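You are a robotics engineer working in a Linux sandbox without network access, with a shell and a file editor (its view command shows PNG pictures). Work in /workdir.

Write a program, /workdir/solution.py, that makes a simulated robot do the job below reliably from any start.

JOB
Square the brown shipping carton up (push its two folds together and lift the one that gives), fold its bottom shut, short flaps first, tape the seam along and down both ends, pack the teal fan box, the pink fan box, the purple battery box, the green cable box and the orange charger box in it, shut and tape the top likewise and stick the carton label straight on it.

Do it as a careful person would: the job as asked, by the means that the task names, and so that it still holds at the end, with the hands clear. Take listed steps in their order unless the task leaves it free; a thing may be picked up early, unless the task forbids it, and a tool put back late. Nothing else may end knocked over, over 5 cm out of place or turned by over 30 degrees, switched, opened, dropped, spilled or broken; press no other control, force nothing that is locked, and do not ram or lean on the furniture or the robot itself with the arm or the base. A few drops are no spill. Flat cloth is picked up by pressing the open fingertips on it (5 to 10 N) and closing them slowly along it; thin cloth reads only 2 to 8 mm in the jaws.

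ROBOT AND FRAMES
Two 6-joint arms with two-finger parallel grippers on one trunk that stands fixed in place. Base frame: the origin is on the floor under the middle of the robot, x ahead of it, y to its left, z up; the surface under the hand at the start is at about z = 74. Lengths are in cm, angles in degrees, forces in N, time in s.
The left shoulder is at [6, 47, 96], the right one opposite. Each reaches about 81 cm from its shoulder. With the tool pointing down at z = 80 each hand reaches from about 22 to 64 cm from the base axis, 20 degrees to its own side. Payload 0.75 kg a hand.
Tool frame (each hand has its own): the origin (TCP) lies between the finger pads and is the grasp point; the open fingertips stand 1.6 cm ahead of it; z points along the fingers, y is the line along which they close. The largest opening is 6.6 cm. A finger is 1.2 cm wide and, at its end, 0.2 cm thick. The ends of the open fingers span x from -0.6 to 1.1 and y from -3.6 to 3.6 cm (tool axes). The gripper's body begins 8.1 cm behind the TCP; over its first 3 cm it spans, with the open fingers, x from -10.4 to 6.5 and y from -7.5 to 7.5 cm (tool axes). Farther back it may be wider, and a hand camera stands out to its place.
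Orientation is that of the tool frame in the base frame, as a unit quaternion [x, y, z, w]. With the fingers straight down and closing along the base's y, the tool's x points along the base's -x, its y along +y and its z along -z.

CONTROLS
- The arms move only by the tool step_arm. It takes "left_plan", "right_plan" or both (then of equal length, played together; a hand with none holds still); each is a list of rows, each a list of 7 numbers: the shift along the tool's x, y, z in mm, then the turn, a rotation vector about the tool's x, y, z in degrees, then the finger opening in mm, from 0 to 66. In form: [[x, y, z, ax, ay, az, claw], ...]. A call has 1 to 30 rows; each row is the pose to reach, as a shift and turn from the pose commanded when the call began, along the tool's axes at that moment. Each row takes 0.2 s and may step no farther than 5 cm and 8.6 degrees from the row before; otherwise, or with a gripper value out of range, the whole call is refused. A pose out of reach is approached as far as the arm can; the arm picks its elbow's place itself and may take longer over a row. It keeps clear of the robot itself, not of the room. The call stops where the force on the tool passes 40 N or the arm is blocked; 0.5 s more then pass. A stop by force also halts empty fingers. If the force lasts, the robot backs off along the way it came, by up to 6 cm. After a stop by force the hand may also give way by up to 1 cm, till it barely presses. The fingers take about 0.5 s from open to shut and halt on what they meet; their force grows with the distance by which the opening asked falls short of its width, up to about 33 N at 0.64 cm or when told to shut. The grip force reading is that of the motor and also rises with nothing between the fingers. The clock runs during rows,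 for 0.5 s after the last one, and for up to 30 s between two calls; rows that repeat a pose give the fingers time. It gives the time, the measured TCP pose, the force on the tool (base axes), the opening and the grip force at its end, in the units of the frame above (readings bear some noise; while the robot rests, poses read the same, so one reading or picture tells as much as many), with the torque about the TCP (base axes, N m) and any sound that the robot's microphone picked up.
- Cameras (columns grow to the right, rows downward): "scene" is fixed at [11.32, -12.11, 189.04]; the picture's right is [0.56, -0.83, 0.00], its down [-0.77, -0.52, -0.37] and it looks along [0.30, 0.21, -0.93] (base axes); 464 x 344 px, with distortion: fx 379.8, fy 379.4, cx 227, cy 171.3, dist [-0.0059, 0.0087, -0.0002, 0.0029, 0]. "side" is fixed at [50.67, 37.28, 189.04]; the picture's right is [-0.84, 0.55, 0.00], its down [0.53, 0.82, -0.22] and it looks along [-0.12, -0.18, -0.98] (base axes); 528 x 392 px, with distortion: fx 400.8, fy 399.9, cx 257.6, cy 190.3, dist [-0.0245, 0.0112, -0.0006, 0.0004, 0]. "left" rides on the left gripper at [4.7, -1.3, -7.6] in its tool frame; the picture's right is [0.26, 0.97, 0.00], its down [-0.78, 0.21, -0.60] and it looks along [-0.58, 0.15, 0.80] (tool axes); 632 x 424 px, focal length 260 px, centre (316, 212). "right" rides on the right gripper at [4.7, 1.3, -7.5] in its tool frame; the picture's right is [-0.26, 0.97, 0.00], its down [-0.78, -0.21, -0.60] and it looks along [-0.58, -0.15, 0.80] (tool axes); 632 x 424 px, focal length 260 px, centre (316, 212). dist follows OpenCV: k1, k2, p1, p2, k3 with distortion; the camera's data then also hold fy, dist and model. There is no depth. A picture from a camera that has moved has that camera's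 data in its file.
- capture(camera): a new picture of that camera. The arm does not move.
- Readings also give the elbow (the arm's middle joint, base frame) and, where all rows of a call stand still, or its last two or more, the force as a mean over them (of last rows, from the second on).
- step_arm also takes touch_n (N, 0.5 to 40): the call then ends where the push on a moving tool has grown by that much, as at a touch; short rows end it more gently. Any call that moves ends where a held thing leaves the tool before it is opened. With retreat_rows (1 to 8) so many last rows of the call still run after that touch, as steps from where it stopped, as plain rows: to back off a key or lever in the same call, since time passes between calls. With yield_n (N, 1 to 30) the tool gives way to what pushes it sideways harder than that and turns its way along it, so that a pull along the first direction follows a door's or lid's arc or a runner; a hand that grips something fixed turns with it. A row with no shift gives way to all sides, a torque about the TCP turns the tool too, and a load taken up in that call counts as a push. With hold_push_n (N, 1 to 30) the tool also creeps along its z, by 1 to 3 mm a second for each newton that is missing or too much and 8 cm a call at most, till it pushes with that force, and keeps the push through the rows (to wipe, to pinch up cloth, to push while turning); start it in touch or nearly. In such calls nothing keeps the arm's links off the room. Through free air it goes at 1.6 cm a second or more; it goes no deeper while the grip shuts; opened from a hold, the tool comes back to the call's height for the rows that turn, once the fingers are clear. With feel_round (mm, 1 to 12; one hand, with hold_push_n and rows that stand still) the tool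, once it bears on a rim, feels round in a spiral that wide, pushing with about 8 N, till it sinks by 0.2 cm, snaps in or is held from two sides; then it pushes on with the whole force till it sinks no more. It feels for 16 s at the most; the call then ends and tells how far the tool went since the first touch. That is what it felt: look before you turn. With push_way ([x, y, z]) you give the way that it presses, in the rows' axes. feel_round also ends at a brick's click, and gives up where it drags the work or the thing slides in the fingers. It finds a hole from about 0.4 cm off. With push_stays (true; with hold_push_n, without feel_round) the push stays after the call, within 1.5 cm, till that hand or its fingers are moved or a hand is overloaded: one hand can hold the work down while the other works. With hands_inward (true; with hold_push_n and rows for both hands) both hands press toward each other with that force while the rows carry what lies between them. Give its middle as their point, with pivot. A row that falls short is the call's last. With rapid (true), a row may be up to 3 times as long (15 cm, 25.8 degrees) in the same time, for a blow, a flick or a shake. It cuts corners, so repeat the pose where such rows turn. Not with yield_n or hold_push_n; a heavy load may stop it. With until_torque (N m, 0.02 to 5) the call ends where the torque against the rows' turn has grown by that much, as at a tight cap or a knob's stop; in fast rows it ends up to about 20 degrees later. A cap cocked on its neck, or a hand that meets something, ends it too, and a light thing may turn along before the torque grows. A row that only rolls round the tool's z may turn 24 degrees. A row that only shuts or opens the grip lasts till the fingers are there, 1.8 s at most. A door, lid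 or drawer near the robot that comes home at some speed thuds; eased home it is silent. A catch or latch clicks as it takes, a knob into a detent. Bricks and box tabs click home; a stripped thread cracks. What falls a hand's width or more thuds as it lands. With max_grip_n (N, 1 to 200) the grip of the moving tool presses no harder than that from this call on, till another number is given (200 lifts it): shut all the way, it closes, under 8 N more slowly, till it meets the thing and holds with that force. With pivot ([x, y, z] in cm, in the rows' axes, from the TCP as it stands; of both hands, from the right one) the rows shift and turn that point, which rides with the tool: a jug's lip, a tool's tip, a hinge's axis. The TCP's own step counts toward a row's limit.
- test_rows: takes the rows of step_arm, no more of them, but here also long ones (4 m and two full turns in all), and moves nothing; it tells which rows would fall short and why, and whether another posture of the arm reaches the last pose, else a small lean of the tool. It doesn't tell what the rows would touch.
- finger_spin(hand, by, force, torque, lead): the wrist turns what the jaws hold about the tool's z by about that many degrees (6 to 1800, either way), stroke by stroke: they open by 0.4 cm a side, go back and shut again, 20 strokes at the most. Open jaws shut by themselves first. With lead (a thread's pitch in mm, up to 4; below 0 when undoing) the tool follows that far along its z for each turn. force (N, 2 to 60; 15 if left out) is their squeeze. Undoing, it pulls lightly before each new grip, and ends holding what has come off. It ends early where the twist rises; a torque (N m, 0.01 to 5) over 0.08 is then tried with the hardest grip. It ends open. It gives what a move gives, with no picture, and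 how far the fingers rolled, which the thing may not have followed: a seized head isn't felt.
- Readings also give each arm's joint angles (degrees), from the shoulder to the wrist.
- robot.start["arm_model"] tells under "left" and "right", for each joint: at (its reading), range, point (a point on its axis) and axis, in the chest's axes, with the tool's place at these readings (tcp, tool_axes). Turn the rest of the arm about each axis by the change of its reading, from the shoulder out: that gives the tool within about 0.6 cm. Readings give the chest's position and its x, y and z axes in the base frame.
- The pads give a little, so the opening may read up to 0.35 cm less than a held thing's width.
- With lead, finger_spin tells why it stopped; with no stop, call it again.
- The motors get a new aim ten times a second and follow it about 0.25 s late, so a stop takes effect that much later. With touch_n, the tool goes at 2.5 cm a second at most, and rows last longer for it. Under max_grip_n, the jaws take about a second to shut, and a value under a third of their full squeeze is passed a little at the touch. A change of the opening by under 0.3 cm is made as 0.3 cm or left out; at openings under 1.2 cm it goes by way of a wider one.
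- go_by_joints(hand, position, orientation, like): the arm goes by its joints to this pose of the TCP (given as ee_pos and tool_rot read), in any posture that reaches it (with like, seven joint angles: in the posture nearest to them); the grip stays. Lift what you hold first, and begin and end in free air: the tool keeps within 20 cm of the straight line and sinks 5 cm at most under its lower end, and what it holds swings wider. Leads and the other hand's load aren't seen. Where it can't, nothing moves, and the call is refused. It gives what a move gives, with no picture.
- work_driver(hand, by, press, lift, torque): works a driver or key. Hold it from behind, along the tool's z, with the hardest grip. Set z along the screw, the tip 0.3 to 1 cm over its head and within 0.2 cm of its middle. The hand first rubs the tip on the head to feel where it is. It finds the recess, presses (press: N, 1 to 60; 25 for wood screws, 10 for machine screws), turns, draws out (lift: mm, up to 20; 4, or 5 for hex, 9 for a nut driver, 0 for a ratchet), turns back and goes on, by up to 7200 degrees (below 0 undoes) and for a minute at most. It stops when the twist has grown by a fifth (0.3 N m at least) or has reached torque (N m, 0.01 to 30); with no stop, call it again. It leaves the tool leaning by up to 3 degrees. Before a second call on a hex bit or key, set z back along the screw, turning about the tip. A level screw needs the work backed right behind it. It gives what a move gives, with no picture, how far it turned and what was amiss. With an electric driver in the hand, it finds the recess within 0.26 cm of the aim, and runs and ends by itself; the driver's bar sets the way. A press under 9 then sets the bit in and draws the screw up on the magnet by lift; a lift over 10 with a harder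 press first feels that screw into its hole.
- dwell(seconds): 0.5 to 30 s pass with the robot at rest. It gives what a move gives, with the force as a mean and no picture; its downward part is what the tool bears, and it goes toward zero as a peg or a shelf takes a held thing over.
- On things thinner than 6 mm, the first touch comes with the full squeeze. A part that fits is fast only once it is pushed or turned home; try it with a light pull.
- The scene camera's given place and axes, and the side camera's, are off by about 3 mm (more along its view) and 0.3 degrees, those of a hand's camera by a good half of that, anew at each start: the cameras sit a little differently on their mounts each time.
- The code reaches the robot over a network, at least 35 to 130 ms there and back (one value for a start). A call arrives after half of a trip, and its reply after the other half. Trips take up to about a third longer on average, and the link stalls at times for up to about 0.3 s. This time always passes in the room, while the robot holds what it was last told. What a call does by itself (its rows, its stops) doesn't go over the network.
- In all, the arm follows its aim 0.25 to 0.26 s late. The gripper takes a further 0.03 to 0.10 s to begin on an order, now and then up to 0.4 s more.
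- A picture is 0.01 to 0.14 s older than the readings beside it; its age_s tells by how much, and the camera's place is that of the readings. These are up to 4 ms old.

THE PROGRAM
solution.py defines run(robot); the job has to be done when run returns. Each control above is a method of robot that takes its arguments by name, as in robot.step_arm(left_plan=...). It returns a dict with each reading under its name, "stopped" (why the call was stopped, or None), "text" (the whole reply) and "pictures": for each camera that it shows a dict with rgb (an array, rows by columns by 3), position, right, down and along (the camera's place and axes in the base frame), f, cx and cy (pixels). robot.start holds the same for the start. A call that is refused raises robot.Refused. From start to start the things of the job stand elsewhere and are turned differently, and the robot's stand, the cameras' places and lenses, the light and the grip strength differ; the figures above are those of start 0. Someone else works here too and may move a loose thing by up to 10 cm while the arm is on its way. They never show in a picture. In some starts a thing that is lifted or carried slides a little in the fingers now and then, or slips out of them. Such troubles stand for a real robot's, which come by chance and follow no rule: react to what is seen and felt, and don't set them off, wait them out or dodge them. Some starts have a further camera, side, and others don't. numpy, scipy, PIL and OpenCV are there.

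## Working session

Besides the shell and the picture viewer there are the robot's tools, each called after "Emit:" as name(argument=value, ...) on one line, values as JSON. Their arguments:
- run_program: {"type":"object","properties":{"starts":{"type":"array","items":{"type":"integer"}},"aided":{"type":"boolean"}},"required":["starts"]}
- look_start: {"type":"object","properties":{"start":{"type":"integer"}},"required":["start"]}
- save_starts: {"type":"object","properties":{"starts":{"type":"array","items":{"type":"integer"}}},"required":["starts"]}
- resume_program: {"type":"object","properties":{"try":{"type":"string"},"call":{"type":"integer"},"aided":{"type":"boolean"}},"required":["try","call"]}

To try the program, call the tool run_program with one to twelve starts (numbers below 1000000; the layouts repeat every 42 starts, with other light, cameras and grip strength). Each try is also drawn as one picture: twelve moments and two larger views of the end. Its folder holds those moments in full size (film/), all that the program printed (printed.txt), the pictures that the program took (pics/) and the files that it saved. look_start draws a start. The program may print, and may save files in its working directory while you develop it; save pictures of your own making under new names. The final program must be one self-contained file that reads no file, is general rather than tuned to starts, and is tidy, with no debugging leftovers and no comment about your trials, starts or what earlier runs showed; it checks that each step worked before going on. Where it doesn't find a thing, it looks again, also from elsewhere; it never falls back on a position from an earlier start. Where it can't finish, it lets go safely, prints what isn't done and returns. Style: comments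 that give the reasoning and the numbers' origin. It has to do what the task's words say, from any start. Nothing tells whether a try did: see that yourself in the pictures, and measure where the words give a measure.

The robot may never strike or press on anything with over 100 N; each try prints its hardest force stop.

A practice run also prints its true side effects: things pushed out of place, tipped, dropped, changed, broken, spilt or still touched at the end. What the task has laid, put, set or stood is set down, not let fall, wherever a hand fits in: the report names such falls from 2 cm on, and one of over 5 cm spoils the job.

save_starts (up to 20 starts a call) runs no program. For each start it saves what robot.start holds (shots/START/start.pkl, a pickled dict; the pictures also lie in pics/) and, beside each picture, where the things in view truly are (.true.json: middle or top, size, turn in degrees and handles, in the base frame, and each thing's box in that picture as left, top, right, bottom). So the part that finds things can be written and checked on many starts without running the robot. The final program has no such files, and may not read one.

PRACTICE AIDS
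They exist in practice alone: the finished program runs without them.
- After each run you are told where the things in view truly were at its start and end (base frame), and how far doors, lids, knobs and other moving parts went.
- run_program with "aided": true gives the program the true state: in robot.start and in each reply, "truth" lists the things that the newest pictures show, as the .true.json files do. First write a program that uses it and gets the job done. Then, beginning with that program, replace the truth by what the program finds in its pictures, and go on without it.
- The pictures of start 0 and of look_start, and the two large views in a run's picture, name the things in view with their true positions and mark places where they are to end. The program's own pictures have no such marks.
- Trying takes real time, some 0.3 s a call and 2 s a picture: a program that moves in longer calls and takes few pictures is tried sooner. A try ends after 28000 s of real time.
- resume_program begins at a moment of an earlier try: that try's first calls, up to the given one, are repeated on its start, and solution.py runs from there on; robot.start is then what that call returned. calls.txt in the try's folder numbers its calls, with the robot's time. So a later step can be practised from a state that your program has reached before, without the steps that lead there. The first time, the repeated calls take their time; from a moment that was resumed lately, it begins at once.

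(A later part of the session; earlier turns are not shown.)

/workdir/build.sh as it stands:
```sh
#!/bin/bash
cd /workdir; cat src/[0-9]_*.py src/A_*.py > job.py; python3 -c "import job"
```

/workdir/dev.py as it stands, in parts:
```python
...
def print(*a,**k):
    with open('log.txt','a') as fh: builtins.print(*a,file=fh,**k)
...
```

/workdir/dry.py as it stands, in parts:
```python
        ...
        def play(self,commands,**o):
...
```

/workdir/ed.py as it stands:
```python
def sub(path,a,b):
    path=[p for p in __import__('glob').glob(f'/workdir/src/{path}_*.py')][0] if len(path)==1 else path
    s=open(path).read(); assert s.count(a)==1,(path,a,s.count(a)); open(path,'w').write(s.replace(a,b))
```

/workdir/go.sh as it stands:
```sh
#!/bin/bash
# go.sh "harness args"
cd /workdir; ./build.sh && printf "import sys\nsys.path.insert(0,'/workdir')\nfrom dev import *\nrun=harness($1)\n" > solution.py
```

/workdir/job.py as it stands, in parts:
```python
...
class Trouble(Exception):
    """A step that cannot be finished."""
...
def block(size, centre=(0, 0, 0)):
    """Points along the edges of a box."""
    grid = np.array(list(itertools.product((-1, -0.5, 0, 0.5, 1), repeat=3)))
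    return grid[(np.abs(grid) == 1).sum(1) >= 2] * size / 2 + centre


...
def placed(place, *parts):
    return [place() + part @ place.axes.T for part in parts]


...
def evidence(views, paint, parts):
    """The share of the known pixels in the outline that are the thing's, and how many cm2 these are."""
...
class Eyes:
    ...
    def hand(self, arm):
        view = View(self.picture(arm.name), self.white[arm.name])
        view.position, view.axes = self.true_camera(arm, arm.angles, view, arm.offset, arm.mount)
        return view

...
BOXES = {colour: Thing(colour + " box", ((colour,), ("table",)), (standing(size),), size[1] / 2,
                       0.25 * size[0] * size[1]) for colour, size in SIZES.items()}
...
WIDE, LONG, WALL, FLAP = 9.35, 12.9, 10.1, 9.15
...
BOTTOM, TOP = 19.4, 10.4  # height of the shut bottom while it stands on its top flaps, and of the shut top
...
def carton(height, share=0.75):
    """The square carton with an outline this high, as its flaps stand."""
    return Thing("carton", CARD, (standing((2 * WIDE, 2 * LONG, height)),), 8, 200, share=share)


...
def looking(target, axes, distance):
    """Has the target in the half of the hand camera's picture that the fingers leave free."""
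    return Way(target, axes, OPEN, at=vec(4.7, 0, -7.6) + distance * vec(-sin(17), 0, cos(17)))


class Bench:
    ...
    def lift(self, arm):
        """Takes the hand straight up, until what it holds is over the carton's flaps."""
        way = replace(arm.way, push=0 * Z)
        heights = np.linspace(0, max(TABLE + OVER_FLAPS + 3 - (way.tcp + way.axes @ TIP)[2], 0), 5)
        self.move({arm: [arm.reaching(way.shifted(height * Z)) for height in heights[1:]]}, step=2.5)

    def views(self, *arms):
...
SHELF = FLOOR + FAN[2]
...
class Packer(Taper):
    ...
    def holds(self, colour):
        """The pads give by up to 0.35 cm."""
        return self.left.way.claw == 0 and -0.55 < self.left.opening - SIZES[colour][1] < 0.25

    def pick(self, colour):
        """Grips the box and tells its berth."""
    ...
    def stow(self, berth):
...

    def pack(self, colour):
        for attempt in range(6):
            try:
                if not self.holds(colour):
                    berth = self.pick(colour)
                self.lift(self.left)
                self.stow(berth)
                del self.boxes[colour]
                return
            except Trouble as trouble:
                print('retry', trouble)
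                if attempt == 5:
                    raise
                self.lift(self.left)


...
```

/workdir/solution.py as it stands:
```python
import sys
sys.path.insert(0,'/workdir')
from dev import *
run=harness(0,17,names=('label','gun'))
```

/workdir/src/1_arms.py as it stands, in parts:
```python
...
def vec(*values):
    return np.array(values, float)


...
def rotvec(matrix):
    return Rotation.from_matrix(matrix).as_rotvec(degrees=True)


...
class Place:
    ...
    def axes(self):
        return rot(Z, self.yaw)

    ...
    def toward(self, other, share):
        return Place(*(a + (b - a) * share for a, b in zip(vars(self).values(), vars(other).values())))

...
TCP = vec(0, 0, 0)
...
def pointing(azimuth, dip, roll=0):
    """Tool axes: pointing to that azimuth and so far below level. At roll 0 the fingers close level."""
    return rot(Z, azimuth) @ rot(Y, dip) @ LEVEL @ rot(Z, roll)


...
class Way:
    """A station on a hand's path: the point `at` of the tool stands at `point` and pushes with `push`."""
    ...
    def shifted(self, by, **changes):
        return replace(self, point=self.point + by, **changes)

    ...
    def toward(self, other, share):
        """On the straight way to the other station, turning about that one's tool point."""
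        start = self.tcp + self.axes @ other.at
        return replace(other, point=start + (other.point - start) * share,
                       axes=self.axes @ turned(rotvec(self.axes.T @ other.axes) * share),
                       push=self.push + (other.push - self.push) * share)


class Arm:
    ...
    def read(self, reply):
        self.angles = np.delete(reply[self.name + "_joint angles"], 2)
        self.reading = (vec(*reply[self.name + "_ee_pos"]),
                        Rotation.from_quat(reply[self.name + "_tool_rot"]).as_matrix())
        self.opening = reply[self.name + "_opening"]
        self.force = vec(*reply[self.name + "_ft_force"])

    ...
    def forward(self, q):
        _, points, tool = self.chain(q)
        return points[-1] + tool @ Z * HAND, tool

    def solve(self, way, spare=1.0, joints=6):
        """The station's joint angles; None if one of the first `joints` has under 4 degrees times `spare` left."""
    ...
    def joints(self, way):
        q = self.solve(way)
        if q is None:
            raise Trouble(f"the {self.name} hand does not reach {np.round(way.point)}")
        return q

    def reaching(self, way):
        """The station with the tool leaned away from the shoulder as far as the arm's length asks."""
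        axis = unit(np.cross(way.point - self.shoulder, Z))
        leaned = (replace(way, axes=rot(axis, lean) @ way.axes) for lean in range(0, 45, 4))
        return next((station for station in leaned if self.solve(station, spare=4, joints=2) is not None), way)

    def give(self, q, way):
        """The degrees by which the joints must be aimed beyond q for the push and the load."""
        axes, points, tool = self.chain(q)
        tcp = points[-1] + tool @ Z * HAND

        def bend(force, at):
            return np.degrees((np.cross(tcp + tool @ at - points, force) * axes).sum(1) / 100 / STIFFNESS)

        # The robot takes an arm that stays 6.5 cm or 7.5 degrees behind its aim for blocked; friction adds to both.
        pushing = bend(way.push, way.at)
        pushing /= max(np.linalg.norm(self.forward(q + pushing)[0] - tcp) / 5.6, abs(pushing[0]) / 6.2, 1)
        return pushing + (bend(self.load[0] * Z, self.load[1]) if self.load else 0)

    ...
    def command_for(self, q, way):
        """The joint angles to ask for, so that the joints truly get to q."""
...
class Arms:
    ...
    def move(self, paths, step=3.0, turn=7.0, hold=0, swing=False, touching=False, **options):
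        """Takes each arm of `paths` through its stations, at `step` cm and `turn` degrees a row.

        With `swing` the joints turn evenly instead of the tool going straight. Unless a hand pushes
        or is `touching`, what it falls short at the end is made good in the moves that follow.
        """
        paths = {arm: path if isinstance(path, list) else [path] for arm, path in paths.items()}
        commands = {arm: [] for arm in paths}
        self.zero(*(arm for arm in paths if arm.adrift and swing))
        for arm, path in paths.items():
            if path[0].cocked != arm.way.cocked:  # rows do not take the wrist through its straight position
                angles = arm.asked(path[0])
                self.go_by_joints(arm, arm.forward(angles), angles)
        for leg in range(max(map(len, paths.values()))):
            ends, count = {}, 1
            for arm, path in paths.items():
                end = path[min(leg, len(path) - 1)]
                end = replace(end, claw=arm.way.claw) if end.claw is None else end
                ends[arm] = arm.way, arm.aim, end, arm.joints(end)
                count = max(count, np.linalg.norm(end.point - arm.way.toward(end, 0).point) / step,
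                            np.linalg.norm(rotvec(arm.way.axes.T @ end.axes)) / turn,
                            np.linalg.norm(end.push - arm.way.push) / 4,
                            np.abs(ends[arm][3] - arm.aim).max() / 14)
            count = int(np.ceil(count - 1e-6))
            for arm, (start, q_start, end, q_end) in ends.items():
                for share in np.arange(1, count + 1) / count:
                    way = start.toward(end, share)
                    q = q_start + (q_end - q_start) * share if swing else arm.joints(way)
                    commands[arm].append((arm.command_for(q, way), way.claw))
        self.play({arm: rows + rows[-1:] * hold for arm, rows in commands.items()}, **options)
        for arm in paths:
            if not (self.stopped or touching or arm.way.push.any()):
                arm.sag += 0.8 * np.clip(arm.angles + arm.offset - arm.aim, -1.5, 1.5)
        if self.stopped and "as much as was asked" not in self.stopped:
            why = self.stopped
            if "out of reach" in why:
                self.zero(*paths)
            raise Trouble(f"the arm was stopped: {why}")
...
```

```bash
cd /workdir; cat src/2_eyes.py
```

```text
# ---------------------------------------------------------------------------------------------
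# Seeing
# ---------------------------------------------------------------------------------------------

def block(size, centre=(0, 0, 0)):
    """Points along the edges of a box."""
    grid = np.array(list(itertools.product((-1, -0.5, 0, 0.5, 1), repeat=3)))
    return grid[(np.abs(grid) == 1).sum(1) >= 2] * size / 2 + centre


def disc(radius, centre):
    return np.array([vec(cos(a), sin(a), 0) * radius + centre for a in range(0, 360, 20)])


def line(start, by):
    return np.linspace(start, start + by, 16)


def placed(place, *parts):
    return [place() + part @ place.axes.T for part in parts]


class View:
    """A picture with its camera's pose, and its pixels sorted by colour."""

    def __init__(self, picture, white):
        self.rgb = picture["rgb"]
        self.position = vec(*picture["position"])
        self.axes = np.column_stack([picture["right"], picture["down"], picture["along"]])
        self.focal = vec(picture["f"], picture.get("fy", picture["f"]))
        self.centre = vec(picture["cx"], picture["cy"])
        self.lens = picture.get("dist", np.zeros(5))
        self.white = white
        self.sums = {}

    def project(self, points):
        """Pixel coordinates (a pixel's middle is at .5) and depth."""
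        local = (points - self.position) @ self.axes
        x, y = (local[:, :2] / np.maximum(local[:, 2:], 0.1)).T
        k1, k2, p1, p2, k3 = self.lens
        r = np.minimum(x * x + y * y, 1.5)
        scale = 1 + r * (k1 + r * (k2 + r * k3))
        bent = np.column_stack([x * scale + 2 * p1 * x * y + p2 * (r + 2 * x * x),
                                y * scale + p1 * (r + 2 * y * y) + 2 * p2 * x * y])
        return bent * self.focal + self.centre, local[:, 2]

    def sample(self, image, points):
        """The image's values at these points (rows by columns by 3); 0 where they are out of view."""
        pixels, depth = self.project(points.reshape(-1, 3))
        pixels[depth < 2] = -10
        pixels = (np.clip(pixels, -10, 2000) - 0.5).astype(np.float32).reshape(*points.shape[:2], 2)
        return cv2.remap(image.astype(np.float32), pixels, None, cv2.INTER_LINEAR)

    @cached_property
    def hsv(self):
        return cv2.split(cv2.cvtColor(cv2.GaussianBlur((self.rgb / self.white).astype(np.float32), (0, 0), 0.6),
                                      cv2.COLOR_RGB2HSV))

    @cached_property
    def masks(self):
        """The hue bands lie midway between the things' own hues."""
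        hue, saturation, value = self.hsv
        coloured = (saturation > 0.24) & (saturation * value > 0.06)
        # The teal box is only some 20 degrees off the table's hue, so that is taken from the picture.
        teal = np.median(np.r_[hue[coloured & (hue > 140) & (hue < 175)], [163] * 500]) + 9
        bands = dict(red=(352, 373), brown=(13, 55), green=(65, 138), table=(138, teal), teal=(teal, 200),
                     purple=(245, 300), pink=(300, 352))
        masks = {name: coloured & ((hue - a) % 360 < b - a) for name, (a, b) in bands.items()}
        return dict(masks, orange=masks["brown"] & (hue < 29) & (saturation > 0.44), white=~coloured & (value > 0.62),
                    dark=~coloured & (value <= 0.62), none=np.zeros_like(coloured))

    def mask(self, *colours):
        return np.any([self.masks[colour] for colour in colours], axis=0)

    def overlook(self, colour, part):
        """Counts this colour as unknown inside the outline of a convex part."""
        outline = cv2.convexHull(np.clip(self.project(part)[0], -5000, 5000).astype(np.int32))
        self.masks[colour] = cv2.fillConvexPoly(self.masks[colour].astype(np.uint8), outline, 0) > 0

    @property
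    def tan(self):
        """How deep a brown each pixel is: about 0.4 on the card and 0.7 on the tape."""
        return self.hsv[1] * self.masks["brown"]

    @property
    def shade(self):
        return -np.log(self.hsv[2] + 0.02)

    def band(self, image, points, across, width):
        """How far `across` from these points a band of this width stands out in the image, and by how much."""
        offsets, count = np.arange(-160, 161) / 20, int(width * 20)
        profile = self.sample(image, points[:, None] + offsets[:, None] * across).mean(0)
        inner, outer = (np.convolve(profile, np.ones(k), "same") for k in (count + 1, count + 17))
        contrast = (inner / (count + 1) - (outer - inner) / 16) * (np.abs(offsets) < 4)
        return offsets[contrast.argmax()], contrast.max()

    def votes(self, paint):
        """+1 on the thing's colours, -1 on those that it cannot have, 0 on what may hide it."""
        return self.mask(*paint[0]).astype(np.float32) - self.mask(*paint[1])

    def covered(self, paint, part):
        """The sum of the votes inside the outline of a convex part, to a fraction of a pixel."""
        if paint not in self.sums:
            self.sums[paint] = np.pad(np.cumsum(self.votes(paint), axis=1), ((0, 0), (1, 1)))
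        sums = self.sums[paint]
        pixels, depth = self.project(part)
        if (depth > 2).sum() < 3:
            return 0.0
        a = cv2.convexHull(pixels[depth > 2].astype(np.float32))[:, 0].astype(float)
        b = np.roll(a, 1, axis=0)
        y = np.arange(max(0, np.ceil(a[:, 1].min() * 2 - 0.5)), min(len(sums) * 2, a[:, 1].max() * 2 - 0.5)) / 2 + 0.25
        share = (y[:, None] - a[:, 1]) / (b[:, 1] - a[:, 1] + 1e-9)
        x, crosses = a[:, 0] + share * (b[:, 0] - a[:, 0]), (share >= 0) & (share <= 1)
        ends = np.clip([np.where(crosses, x, 1e4).min(1), np.where(crosses, x, -1e4).max(1)], 0, sums.shape[1] - 2)
        row, column = y.astype(int), ends.astype(int)
        at_ends = sums[row, column] + (ends - column) * (sums[row, column + 1] - sums[row, column])
        return float((at_ends[1] - at_ends[0]).sum() / 2)


def cover(views, paint, parts):
    return sum(view.covered(paint, part) for view in views for part in parts)


def fit(views, paint, shape, guess, spread):
    """The numbers for which the outline of shape(*numbers) covers the thing's colours best.

    `spread` is how far each number may be from its guess: a coarse scan of that range keeps the
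    simplex search that follows off a neighbour's edge.
    """
    guess, spread = vec(*guess), vec(*spread)

    def cost(scaled):
        return 1e-3 * scaled @ scaled - cover(views, paint, shape(*(guess + scaled * spread)))

    best = np.zeros(len(guess))
    for width in (1.0, 0.4):
        for axis in np.eye(len(guess)):
            best = min((best + axis * k for k in np.linspace(-width, width, 9)), key=cost)
    for size in (0.2, 0.05):
        best = minimize(cost, best, method="Nelder-Mead", options=dict(
            initial_simplex=np.vstack([best, best + size * np.eye(len(guess))]), xatol=0.004, fatol=1e9)).x
    return guess + best * spread


def evidence(views, paint, parts):
    """The share of the known pixels in the outline that are the thing's, and how many cm2 these are."""
    good = bad = area = 0.0
    for view in views:
        own = sum(view.covered((paint[0], ("none",)), part) for part in parts)
        good, bad = good + own, bad - sum(view.covered((("none",), paint[1]), part) for part in parts)
        area = max(area, own * (np.linalg.norm(parts[0].mean(0) - view.position) / view.focal[0]) ** 2)
    return good / max(good + bad, 1), area


class Eyes:
    """Takes pictures and puts their cameras where they truly are."""

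    def __init__(self, robot, arms):
        self.robot, self.arms = robot, arms
        self.white = {name: self.white_of(picture["rgb"]) for name, picture in robot.start["pictures"].items()}
        self.fixed = [name for name in self.white if name not in ("left", "right")]
        self.shift = {name: np.zeros(2) for name in self.fixed}

    @staticmethod
    def white_of(rgb):
        """A camera's white: the brightest of the nearly grey pixels, which are paper or wall."""
        pixels = rgb.reshape(-1, 3).astype(float)
        grey = pixels[pixels.min(1) > 0.72 * pixels.max(1)]
        low, high = np.percentile(grey.sum(1), [88, 98])
        return grey[(grey.sum(1) >= low) & (grey.sum(1) <= high)].mean(0)

    def picture(self, name):
        return self.robot.capture(camera=name)["pictures"][name]

    def room(self):
        """New views from the fixed cameras."""
        views = [View(self.picture(name), self.white[name]) for name in self.fixed]
        for name, view in zip(self.fixed, views):
            view.centre += self.shift[name]
        return views

    def line_up(self, views, paint, parts):
        """Shifts the fixed cameras' pictures so that they show these parts where the hands see them."""
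        for name, view in zip(self.fixed, views):
            def shape(right, down):
                slope = view.axes[:, :2] @ (vec(right, down) / view.focal)
                return [part + np.outer((part - view.position) @ view.axes[:, 2], slope) for part in parts]
            self.shift[name] = np.clip(fit([view], paint, shape, (0, 0), (5, 5)), -8, 8)
            view.centre += self.shift[name]

    def hand(self, arm):
        view = View(self.picture(arm.name), self.white[arm.name])
        view.position, view.axes = self.true_camera(arm, arm.angles, view, arm.offset, arm.mount)
        return view

    @staticmethod
    def true_camera(arm, angles, view, offset, mount):
        (read, read_axes), (true, true_axes) = arm.forward(angles), arm.forward(angles + offset)
        change = true_axes @ read_axes.T
        return true + change @ (view.position - read) + true_axes @ mount[:3], change @ view.axes @ turned(mount[3:])

    # Postures in which both hand cameras see the leaflet ahead, with the wrists bent so differently
    # that each joint's offset shows.
    CALIBRATION_POSTURES = np.array([[65, -25, 143, -76, 47, 91], [52, 8, 89, -29, 49, 18], [25, -2, 113, 56, 32, -74],
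                                     [70, -29, 143, -90, 34, -83], [82, 1, 122, -72, 73, -43]], float)
    # Expected size of the six offsets and of the camera's shift and turn, from the robot's description.
    CALIBRATION_SPREAD = vec(1.5, 0.4, 0.4, 2.5, 2.5, 2.5, 0.17, 0.17, 0.17, 0.17, 0.17, 0.17)

    def calibrate(self):
        """Finds the joints' offsets as those with which the rays to the same specks meet."""
        shots = []
        for posture in self.CALIBRATION_POSTURES:
            self.arms.move({arm: Way(*arm.forward(posture), OPEN, at=TCP) for arm in self.arms.both},
                           step=4, turn=8, swing=True, hold=1)
            for arm in self.arms.both:
                shots.append((arm, arm.angles, View(self.picture(arm.name), self.white[arm.name])))
        unknowns = self.adjust(shots, *self.match(shots))
        for arm, values in zip(self.arms.both, unknowns.reshape(2, 12)):
            arm.aim, arm.wanted = (q + values[:6] - arm.offset for q in (arm.aim, arm.wanted))
            arm.offset, arm.mount = values[:6], values[6:]
            arm.way = Way(*arm.forward(arm.aim), OPEN, at=TCP)
            self.white[arm.name] = np.median([self.white_of(v.rgb) for a, _, v in shots if a is arm], axis=0)

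    @staticmethod
    def match(shots):
        """Specks seen in three or more shots: for each sighting its speck, its shot and its ray's slopes."""
        sift, matcher = cv2.SIFT_create(contrastThreshold=0.02, enable_precise_upscale=True), cv2.BFMatcher()
        slopes, looks = [], []
        for _, _, view in shots:
            points, look = sift.detectAndCompute(cv2.cvtColor(view.rgb, cv2.COLOR_RGB2GRAY), None)
            slopes.append((np.array([p.pt for p in points]) + 0.5 - view.centre) / view.focal)
            looks.append(np.sqrt(look / look.sum(1, keepdims=True)))
        groups = {}
        for i, j in itertools.combinations(range(len(shots)), 2):
            pairs = np.array([(m.queryIdx, m.trainIdx) for m, second in matcher.knnMatch(looks[i], looks[j], k=2)
                              if m.distance < 0.75 * second.distance]).reshape(-1, 2).astype(int)
            # Specks on the fingers stay put in the picture and tell nothing.
            pairs = pairs[np.linalg.norm(slopes[i][pairs[:, 0]] - slopes[j][pairs[:, 1]], axis=1) > 0.01]
            if len(pairs) < 12:
                continue
            _, agree = cv2.findEssentialMat(slopes[i][pairs[:, 0]], slopes[j][pairs[:, 1]], np.eye(3),
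                                            cv2.RANSAC, 0.999, 0.003)
            if agree is not None and agree.sum() >= 12:
                for a, b in pairs[agree.ravel() > 0]:
                    group = groups.get((i, a), frozenset({(i, a)})) | groups.get((j, b), frozenset({(j, b)}))
                    groups.update(dict.fromkeys(group, group))
        tracks = [g for g in set(groups.values()) if 3 <= len(g) == len({shot for shot, _ in g})]
        if len(tracks) < 30:
            raise Trouble("the hand cameras show too little to calibrate the arms by")
        seen = np.array([(k, shot, *slopes[shot][point]) for k, track in enumerate(tracks) for shot, point in track])
        return seen[:, 0].astype(int), seen[:, 1].astype(int), seen[:, 2:]

    def adjust(self, shots, speck, shot, slopes):
        """Bundle adjustment by Gauss-Newton steps; `width` is the miss (a slope) beyond which a sighting fades."""
        spread = np.tile(self.CALIBRATION_SPREAD, 2)
        unknowns = np.zeros(24)

        def cameras(values):
            own = dict(zip(self.arms.both, values.reshape(2, 12)))
            poses = [self.true_camera(arm, angles, view, own[arm][:6], own[arm][6:]) for arm, angles, view in shots]
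            return np.array([p for p, _ in poses])[shot], np.array([a for _, a in poses])[shot]

        def misses(origin, axes, points):
            local = np.einsum("nji,nj->ni", axes, points[speck] - origin)
            depth = np.maximum(local[:, 2:], 3)
            return local[:, :2] / depth - slopes, depth

        def per_speck(values):
            total = np.zeros((speck.max() + 1, *values.shape[1:]))
            np.add.at(total, speck, values)
            return total

        for width in vec(25, 15, 10, 6, 4, 3, 2, 2, 1.5, 1, 1, 1) / 260:
            origin, axes = cameras(unknowns)
            rays = np.einsum("nij,nj->ni", axes, np.c_[slopes, np.ones(len(slopes))])
            across = np.eye(3) - rays[:, :, None] * rays[:, None, :] / (rays ** 2).sum(1)[:, None, None]
            trust = np.ones(len(rays))
            for _ in range(5):
                weighted = across * (trust + 1e-6)[:, None, None]
                points = np.linalg.solve(per_speck(weighted) + 1e-9 * np.eye(3), per_speck(weighted @ origin[..., None]))[..., 0]
                miss, depth = misses(origin, axes, points)
                trust = (depth[:, 0] > 12) / (1 + (miss ** 2).sum(1) / width ** 2) ** 2
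            weight = (np.sqrt(trust * (per_speck(trust)[speck] > 1.5)) / (width / 2))[:, None, None]
            by_point = weight * np.stack([misses(origin, axes, points + 1e-3 * d)[0] - miss for d in np.eye(3)], 2) / 1e-3
            by_unknown = weight * np.stack([misses(*cameras(unknowns + 1e-3 * d), points)[0] - miss
                                            for d in np.eye(24)], 2) / 1e-3
            # The specks' own places are solved for and taken out (Schur complement).
            rest = np.concatenate([by_unknown, weight * miss[..., None]], axis=2)
            transposed = by_point.transpose(0, 2, 1)
            follow = np.linalg.solve(per_speck(transposed @ by_point) + 1e-6 * np.eye(3), per_speck(transposed @ rest))
            rest = (rest - by_point @ follow[speck]).reshape(-1, 25)
            unknowns -= np.linalg.solve(rest[:, :24].T @ rest[:, :24] + np.diag(spread ** -2),
                                        rest[:, :24].T @ rest[:, 24] + unknowns / spread ** 2)
        if (trust > 0.25).mean() < 0.4:
            raise Trouble("the hand cameras' pictures do not agree with one another")
        return unknowns
```

```bash
cd /workdir; python3 - <<'E'
from ed import sub
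import re
s=open('src/1_arms.py').read()
a=s.index('        for leg in range(max(map(len, paths.values()))):')
b=s.index('        self.play({arm: rows + rows[-1:] * hold')
new='''        goals = {arm: [arm.joints(way) for way in path] for arm, path in paths.items()}
        for leg in range(max(map(len, paths.values()))):
            ends, count = {}, 1
            for arm, path in paths.items():
                end, q = path[min(leg, len(path) - 1)], goals[arm][min(leg, len(path) - 1)]
                ends[arm] = replace(end, claw=arm.way.claw) if end.claw is None else end, q
                count = max(count, np.linalg.norm(end.point - arm.way.toward(end, 0).point) / step,
                            np.linalg.norm(rotvec(arm.way.axes.T @ end.axes)) / turn,
                            np.linalg.norm(end.push - arm.way.push) / 4, np.abs(q - arm.aim).max() / 14)
            shares = np.linspace(0, 1, int(np.ceil(count - 1e-6)) + 1)[1:]
            for arm, (end, q_end) in ends.items():
                ways = [arm.way.toward(end, share) for share in shares]
                angles = [None if swing else arm.solve(way) for way in ways]
                if any(q is None for q in angles):
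                    angles = arm.aim + np.outer(shares, q_end - arm.aim)
                commands[arm] += [(arm.command_for(q, way), way.claw) for q, way in zip(angles, ways)]
'''
s=s[:a]+new+s[b:]
s=s.replace('''        With `swing` the joints turn evenly instead of the tool going straight. Unless a hand pushes
        or is `touching`, what it falls short at the end is made good in the moves that follow.
''','''        With `swing`, or where the straight way runs into a limit, the joints turn evenly instead. Unless
        a hand pushes or is `touching`, what it falls short at the end is made good in the moves that follow.
''')
s=s.replace('''    def give(self, q, way):''','''    def stiff_wristed(self, way):
        """The station with the wrist's joints left as they are, for when they cannot hold the tool's bearing."""
        q = self.solve(way, joints=3)
        return way if q is None else Way(*self.forward(np.r_[q[:3], self.aim[3:]]), way.claw, at=TCP, cocked=way.cocked)

    def give(self, q, way):''')
open('src/1_arms.py','w').write(s)
sub('4','''        self.move({arm: [arm.reaching(way.shifted(height * Z)) for height in heights[1:]]}, step=2.5)
''','''        path = [arm.reaching(way.shifted(height * Z)) for height in heights[1:]]
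        if any(arm.solve(station) is None for station in path):
            path = arm.stiff_wristed(path[-1])
        self.move({arm: path}, step=2.5)
''')
sub('8','''    def pack(self, colour):
        for attempt in range(6):
            try:
                if not self.holds(colour):
                    berth = self.pick(colour)
                self.lift(self.left)
                self.stow(berth)
                del self.boxes[colour]
''','''    def is_packed(self, colour):
        """Looks into the carton from above, for a quarter of the box's top at least."""
        down = looking(self.carton(0, 0, SHELF), self.carton.axes @ pointing(-90, 95), 33)
        self.move({self.left: self.left.reaching(down)}, step=4, swing=True)
        view = self.eyes.hand(self.left)
        opening = placed(self.carton, block(vec(2 * WIDE - 2, 2 * LONG - 2, 0), (0, 0, TOP)))
        print('inside', colour, [round(evidence([view], ((c,), ("none",)), opening)[1]) for c in BOXES])
        return evidence([view], ((colour,), ("none",)), opening)[1] > BOXES[colour].area

    def pack(self, colour):
        for attempt in range(6):
            try:
                if not self.holds(colour):
                    berth = self.pick(colour)
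                self.lift(self.left)
                self.stow(berth)
                self.is_packed(colour)
                del self.boxes[colour]
''')
E
./go.sh "0,17,names=('label','gun')"; sed -n 1,200p dry.py | grep -n "def \|is_packed\|eyes" | head -30
```

```text
1:"""kinematic dry run over the layouts: python dry.py [starts]  - perfect arms and eyes; tells reach trouble and near misses"""
12:def cf(self,q,way):
15:def site():
18:def dry(s,noise=0):
21:    def jit(p,a=1,b=4): return Place(p.x+rng.uniform(-a,a),p.y+rng.uniform(-a,a),p.yaw+rng.uniform(-b,b)) if noise else p
23:        def __init__(self):
27:        def go_by_joints(self,arm,pose,angles): arm.angles=angles; arm.restart(arm.way.claw)
28:        def play(self,commands,**o):
38:        def wait(self,s): pass
39:        def grip(self,claw,*arms,**o):
43:        def touch(self,arm,way,force,step):
46:    def note(w,arm,what,g):
48:    def check(w,moving):
76:        def __init__(self):
80:        def survey(self):
82:        def stands_on_head(self): self.withdraw(*self.both); return True
83:        def taped_side(self): self.withdraw(*self.both); self.high=19.4; return self.sides.pop(0)
84:        def label_skew(self): self.withdraw(*self.both); return self.skews.pop(0)
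85:        def see_tape(self,top): self.find_carton(carton(top),self.right); self.n+=1; return 0 if self.n%2 else 19
86:        def find_carton(self,thing,*a,**k):
89:        def find_tube(self): self.withdraw(*self.both); self.angle=90; self.high=0
90:        def approach(self,arm,thing,place,hover,seek): self.move({arm:hover(place)},step=4,swing=True); return place
91:        def make_room(self,m):
94:        def aim_gun(self,top,start,taped):
96:        def aim_label(self):
98:        def gun_is_back(self): self.lift(self.right); self.move({self.right: self.right.reaching(looking(self.gun(-3, 0, 3), DOWN, 36))}, step=4, swing=True); return True
99:        def pack(self,c):
101:        def shut(self,top):
104:        def lay_over(self): self.high=0; super().lay_over()
105:        def stand_up(self,*a): self.high=0; super().stand_up(*a); spots.append(f'{self.spot.x:.0f},{self.spot.y:.0f}/{self.dip}')
```

```bash
cd /workdir; python3 - <<'E'
from ed import sub
sub('1','''                if any(q is None for q in angles):
''','''                if any(q is None for q in angles):
                    if not swing and np.abs(q_end - arm.aim).max() > 120:
                        raise Trouble(f"the {arm.name} hand would have to spin round to reach {np.round(end.point)}")
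''')
E
sed -i 's/^        def pack(self,c):/        def is_packed(self,c): self.move({self.left: self.left.reaching(looking(self.carton(0, 0, SHELF), self.carton.axes @ pointing(-90, 95), 33))}, step=4, swing=True); return True\n&/' dry.py
./go.sh "0,17,names=('label','gun')"; N=1 python3 dry.py 0 17 28 30 | cut -c1-120 | grep -v "prise\|open_up"
```

```text
0
   ['(array([40.3,  8.7, -2.8]), 0, np.float64(14.0))', '34,4/3', '38,4/3']
17
   ['(array([35.3,  2.7, -4.1]), 0, np.float64(0.0))', '34,4/5', '38,4/3']
28
   ['(array([39.,  8.,  0.]), 0, np.float64(5.1))', '(array([39.,  8.,  0.]), 0, np.float64(0.0))', '34,4/5', '38,4/3']
30
   ['(array([44.3, 12.6, -4.5]), 0, np.float64(6.5))', '(array([44.3, 12.6, -4.5]), 0, np.float64(0.0))', '39,2/3', '40,
base-asked l pick:1889 1 0:0.1
carton l withdraw:884<find_carton:87 4 28:-0.2 0:-0.1 17:-0.1 30:-0.0
carton r withdraw:884<find_carton:87 4 30:-0.3 28:-0.2 0:-0.1 17:-0.1
gun-carton r take_gun:1568 1 30:0.1
gun-feeder r take_gun:1568 1 30:-0.7
gun-table r take_gun:1568 4 30:-0.6 0:-0.2 17:-0.2 28:-0.2
wall l approach:90<pick:1883 1 0:-0.5
wall l pick:1887 2 30:-0.7 0:-0.4
wall l pick:1889 2 30:-1.2 0:-0.1
wall l lift:893<pack:101 2 30:-1.2 0:-0.1
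```

Emit:
run_program(starts=[1,2,5,6,7,8,9,10,11,12,14,15], aided=true)

```text
start 1: the program ran to its end; ended at 226 s after 140 calls; force stops 0; side effects: none; picture: runs/156_start1/film.png
truly, at the start (base frame, cm): brown shipping carton middle [45.2, 9.5, 74.2], turned -95.0 degrees; teal fan box middle [56.1, 36.1, 77.3], turned 0.0 degrees; brown shipping carton inside top [40.7, 9.9, 83.3], turned -95.0 degrees; pink fan box middle [59.6, 50.6, 77.3], turned -125.0 degrees; purple battery box middle [40.8, 29.5, 75.2], turned 27.0 degrees; green cable box middle [45.7, 55.6, 75.2], turned -7.0 degrees; orange charger box middle [36.3, 45.0, 75.7], turned 172.0 degrees; carton label middle [57.8, -40.9, 81.5], turned -90.0 degrees; brown shipping carton back bottom flap middle [33.9, -7.5, 75.2], turned to 0.0 degrees (shut 90.0, open 0.0); brown shipping carton front bottom flap middle [35.6, 10.4, 74.2], turned to 0.0 degrees (shut 90.0, open 0.0); brown shipping carton right bottom flap middle [34.0, -11.1, 74.5], turned to -0.0 degrees (shut 90.0, open 0.0); brown shipping carton left bottom flap middle [36.3, 13.8, 74.9], turned to 0.0 degrees (shut 90.0, open 0.0); brown shipping carton back wall middle [43.5, -8.4, 75.2], turned to 178.0 degrees (shut 90.0, open 0.0); brown shipping carton right wall middle [43.2, -11.9, 74.5], turned to 2.0 degrees (shut 90.0, open 0.0); brown shipping carton left wall middle [45.5, 13.0, 74.9], turned to 2.0 degrees (shut 90.0, open 0.0); brown shipping carton back top flap middle [53.1, -9.3, 75.2], turned to 0.0 degrees (shut 90.0, open 0.0)
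truly, at the end (base frame, cm): teal fan box middle [56.1, 36.1, 77.3], turned 0.0 degrees; brown shipping carton inside top [43.1, 9.3, 83.4], turned -93.0 degrees; pink fan box middle [59.6, 50.6, 77.3], turned -125.0 degrees; purple battery box middle [40.8, 29.5, 75.2], turned 27.0 degrees; green cable box middle [45.7, 55.6, 75.2], turned -7.0 degrees; orange charger box middle [36.3, 45.0, 75.7], turned 172.0 degrees; carton label middle [57.8, -40.9, 81.5], turned -90.0 degrees; brown shipping carton back bottom flap middle [37.0, -7.2, 81.1], turned to 0.1 degrees (shut 90.0, open 0.0); brown shipping carton right bottom flap middle [37.1, -11.4, 77.4], turned to -0.2 degrees (shut 90.0, open 0.0); brown shipping carton back wall middle [46.6, -7.7, 81.1], turned to 158.8 degrees (shut 90.0, open 0.0); brown shipping carton left bottom flap middle [38.5, 13.7, 77.8], turned to -0.0 degrees (shut 90.0, open 0.0); brown shipping carton right wall middle [46.4, -11.9, 77.4], turned to 21.2 degrees (shut 90.0, open 0.0); brown shipping carton left wall middle [47.8, 13.2, 77.8], turned to 21.2 degrees (shut 90.0, open 0.0); brown shipping carton front bottom flap middle [37.9, 9.6, 74.2], turned to -0.0 degrees (shut 90.0, open 0.0); brown shipping carton back top flap middle [56.2, -8.3, 81.1], turned to 0.1 degrees (shut 90.0, open 0.0); brown shipping carton right top flap middle [55.6, -12.4, 77.4], turned to -0.2 degrees (shut 90.0, open 0.0)
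truly, parts that move: brown shipping carton back bottom flap turns from 90 (shut) to 0 (open) degrees: 0 at the start, 0 to 0.1 on the way, 0.1 at the end; brown shipping carton front bottom flap turns from 90 (shut) to 0 (open) degrees: 0 at the start, 0 to 0.1 on the way, -0 at the end; brown shipping carton right bottom flap turns from 90 (shut) to 0 (open) degrees: -0 at the start, -0.2 to -0 on the way, -0.2 at the end; brown shipping carton left bottom flap turns from 90 (shut) to 0 (open) degrees: 0 at the start, 0 to 0 on the way, -0 at the end; brown shipping carton back wall turns from 90 (shut) to 0 (open) degrees: 178 at the start, 99.4 to 178 on the way, 158.8 at the end; brown shipping carton right wall turns from 90 (shut) to 0 (open) degrees: 2 at the start, 2 to 80.6 on the way, 21.2 at the end; brown shipping carton left wall turns from 90 (shut) to 0 (open) degrees: 2 at the start, 2 to 80.6 on the way, 21.2 at the end; brown shipping carton back top flap turns from 90 (shut) to 0 (open) degrees: 0 at the start, 0 to 0.1 on the way, 0.1 at the end

start 2: the program ran to its end; ended at 857 s after 545 calls; force stops 0; side effects: none; picture: runs/156_start2/film.png
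truly, at the start (base frame, cm): brown shipping carton middle [39.0, 14.0, 74.2], turned -90.0 degrees; teal fan box middle [48.0, 33.5, 77.3], turned 0.0 degrees; brown shipping carton inside top [34.5, 14.0, 83.3], turned -90.0 degrees; pink fan box middle [48.0, 43.0, 77.3], turned 2.0 degrees; purple battery box middle [31.0, 32.2, 75.2], turned 0.0 degrees; green cable box middle [31.0, 39.2, 75.2], turned -3.0 degrees; orange charger box middle [42.7, 51.8, 75.7], turned -175.0 degrees; carton label middle [49.5, -39.0, 81.5], turned -90.0 degrees; brown shipping carton back bottom flap middle [29.4, -4.0, 75.2], turned to 0.0 degrees (shut 90.0, open 0.0); brown shipping carton back wall middle [39.0, -4.0, 75.2], turned to 178.0 degrees (shut 90.0, open 0.0); brown shipping carton right wall middle [39.0, -7.5, 74.5], turned to 2.0 degrees (shut 90.0, open 0.0); brown shipping carton front bottom flap middle [29.4, 14.0, 74.2], turned to 0.0 degrees (shut 90.0, open 0.0); brown shipping carton left bottom flap middle [29.8, 17.5, 74.9], turned to 0.0 degrees (shut 90.0, open 0.0); brown shipping carton left wall middle [39.0, 17.5, 74.9], turned to 2.0 degrees (shut 90.0, open 0.0); brown shipping carton back top flap middle [48.6, -4.0, 75.2], turned to 0.0 degrees (shut 90.0, open 0.0); brown shipping carton front top flap middle [48.6, 14.0, 74.2], turned to 0.0 degrees (shut 90.0, open 0.0)
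truly, at the end (base frame, cm): brown shipping carton middle [54.2, 0.9, 79.2], turned -95.0 degrees; carton label middle [49.5, 0.9, 84.5], turned -4.0 degrees; brown shipping carton right top flap middle [44.2, -6.5, 83.9], turned to 90.0 degrees (shut 90.0, open 0.0); brown shipping carton right wall middle [43.9, -11.1, 79.2], turned to 88.8 degrees (shut 90.0, open 0.0); brown shipping carton back top flap middle [40.4, 1.8, 84.3], turned to 90.1 degrees (shut 90.0, open 0.0); brown shipping carton left top flap middle [45.8, 9.6, 83.9], turned to 90.0 degrees (shut 90.0, open 0.0); red tape gun middle [40.8, -25.9, 76.9], turned 11.0 degrees; brown shipping carton left wall middle [46.1, 14.2, 79.2], turned to 88.8 degrees (shut 90.0, open 0.0); brown shipping carton back wall middle [35.8, 2.2, 79.2], turned to 91.2 degrees (shut 90.0, open 0.0); brown shipping carton front top flap middle [49.6, 1.3, 84.3], turned to 90.2 degrees (shut 90.0, open 0.0); label feeder middle [52.1, -39.0, 77.7], turned -90.0 degrees
truly, parts that move: brown shipping carton back bottom flap turns from 90 (shut) to 0 (open) degrees: 0 at the start, -1.2 to 90.3 on the way, 90 at the end; brown shipping carton back wall turns from 90 (shut) to 0 (open) degrees: 178 at the start, 45 to 178 on the way, 91.2 at the end; brown shipping carton right wall turns from 90 (shut) to 0 (open) degrees: 2 at the start, 2 to 91.3 on the way, 88.8 at the end; brown shipping carton front bottom flap turns from 90 (shut) to 0 (open) degrees: 0 at the start, 0 to 90.3 on the way, 90 at the end; brown shipping carton left bottom flap turns from 90 (shut) to 0 (open) degrees: 0 at the start, -0.2 to 110.1 on the way, 89.8 at the end; brown shipping carton left wall turns from 90 (shut) to 0 (open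) degrees: 2 at the start, 2 to 135 on the way, 88.8 at the end; brown shipping carton back top flap turns from 90 (shut) to 0 (open) degrees: 0 at the start, -16.4 to 90.3 on the way, 90.1 at the end; brown shipping carton front top flap turns from 90 (shut) to 0 (open) degrees: 0 at the start, -17.7 to 90.3 on the way, 90.2 at the end

start 5: the program ran to its end; ended at 888 s after 573 calls; force stops 0; side effects: none; picture: runs/156_start5/film.png
truly, at the start (base frame, cm): brown shipping carton middle [39.0, 14.0, 74.2], turned -90.0 degrees; teal fan box middle [55.5, 41.6, 77.3], turned -13.0 degrees; brown shipping carton inside top [34.5, 14.0, 83.3], turned -90.0 degrees; pink fan box middle [33.2, 44.3, 77.3], turned 2.0 degrees; purple battery box middle [51.7, 30.7, 75.2], turned 22.0 degrees; green cable box middle [28.0, 53.7, 75.2], turned 99.0 degrees; orange charger box middle [45.2, 53.6, 75.7], turned -165.0 degrees; carton label middle [49.5, -39.0, 81.5], turned -90.0 degrees; brown shipping carton back wall middle [39.0, -4.0, 75.2], turned to 178.0 degrees (shut 90.0, open 0.0); brown shipping carton back bottom flap middle [29.4, -4.0, 75.2], turned to 0.0 degrees (shut 90.0, open 0.0); brown shipping carton right wall middle [39.0, -7.5, 74.5], turned to 2.0 degrees (shut 90.0, open 0.0); brown shipping carton right bottom flap middle [29.8, -7.5, 74.5], turned to -0.0 degrees (shut 90.0, open 0.0); brown shipping carton back top flap middle [48.6, -4.0, 75.2], turned to 0.0 degrees (shut 90.0, open 0.0); brown shipping carton front bottom flap middle [29.4, 14.0, 74.2], turned to 0.0 degrees (shut 90.0, open 0.0); brown shipping carton left wall middle [39.0, 17.5, 74.9], turned to 2.0 degrees (shut 90.0, open 0.0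); brown shipping carton left bottom flap middle [29.8, 17.5, 74.9], turned to 0.0 degrees (shut 90.0, open 0.0)
truly, at the end (base frame, cm): brown shipping carton middle [59.2, 4.1, 79.2], turned -94.0 degrees; carton label middle [54.9, 4.6, 84.5], turned -4.0 degrees; red tape gun middle [40.9, -26.1, 76.9], turned 10.0 degrees; brown shipping carton left top flap middle [50.5, 13.2, 83.9], turned to 89.9 degrees (shut 90.0, open 0.0); brown shipping carton back top flap middle [45.5, 5.7, 84.3], turned to 90.1 degrees (shut 90.0, open 0.0); brown shipping carton right top flap middle [49.7, -3.0, 83.9], turned to 89.9 degrees (shut 90.0, open 0.0); brown shipping carton left wall middle [51.0, 17.7, 79.2], turned to 92.0 degrees (shut 90.0, open 0.0); brown shipping carton right wall middle [49.2, -7.6, 79.2], turned to 92.0 degrees (shut 90.0, open 0.0); brown shipping carton back wall middle [41.0, 6.1, 79.2], turned to 88.0 degrees (shut 90.0, open 0.0); brown shipping carton front top flap middle [54.7, 4.4, 84.3], turned to 90.1 degrees (shut 90.0, open 0.0); label feeder middle [52.1, -39.0, 77.7], turned -90.0 degrees
truly, parts that move: brown shipping carton back wall turns from 90 (shut) to 0 (open) degrees: 178 at the start, 45 to 178 on the way, 88 at the end; brown shipping carton back bottom flap turns from 90 (shut) to 0 (open) degrees: 0 at the start, -0.3 to 90.3 on the way, 90 at the end; brown shipping carton right wall turns from 90 (shut) to 0 (open) degrees: 2 at the start, 2 to 135 on the way, 92 at the end; brown shipping carton right bottom flap turns from 90 (shut) to 0 (open) degrees: -0 at the start, -1.5 to 110.9 on the way, 89.7 at the end; brown shipping carton back top flap turns from 90 (shut) to 0 (open) degrees: 0 at the start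, -18.9 to 90.3 on the way, 90.1 at the end; brown shipping carton front bottom flap turns from 90 (shut) to 0 (open) degrees: 0 at the start, 0 to 90.3 on the way, 90.1 at the end; brown shipping carton left wall turns from 90 (shut) to 0 (open) degrees: 2 at the start, 2 to 135 on the way, 92 at the end; brown shipping carton left bottom flap turns from 90 (shut) to 0 (open) degrees: 0 at the start, -1.2 to 110 on the way, 89.8 at the end

start 6: the program ran to its end; ended at 874 s after 561 calls; force stops 0; side effects: none; picture: runs/156_start6/film.png
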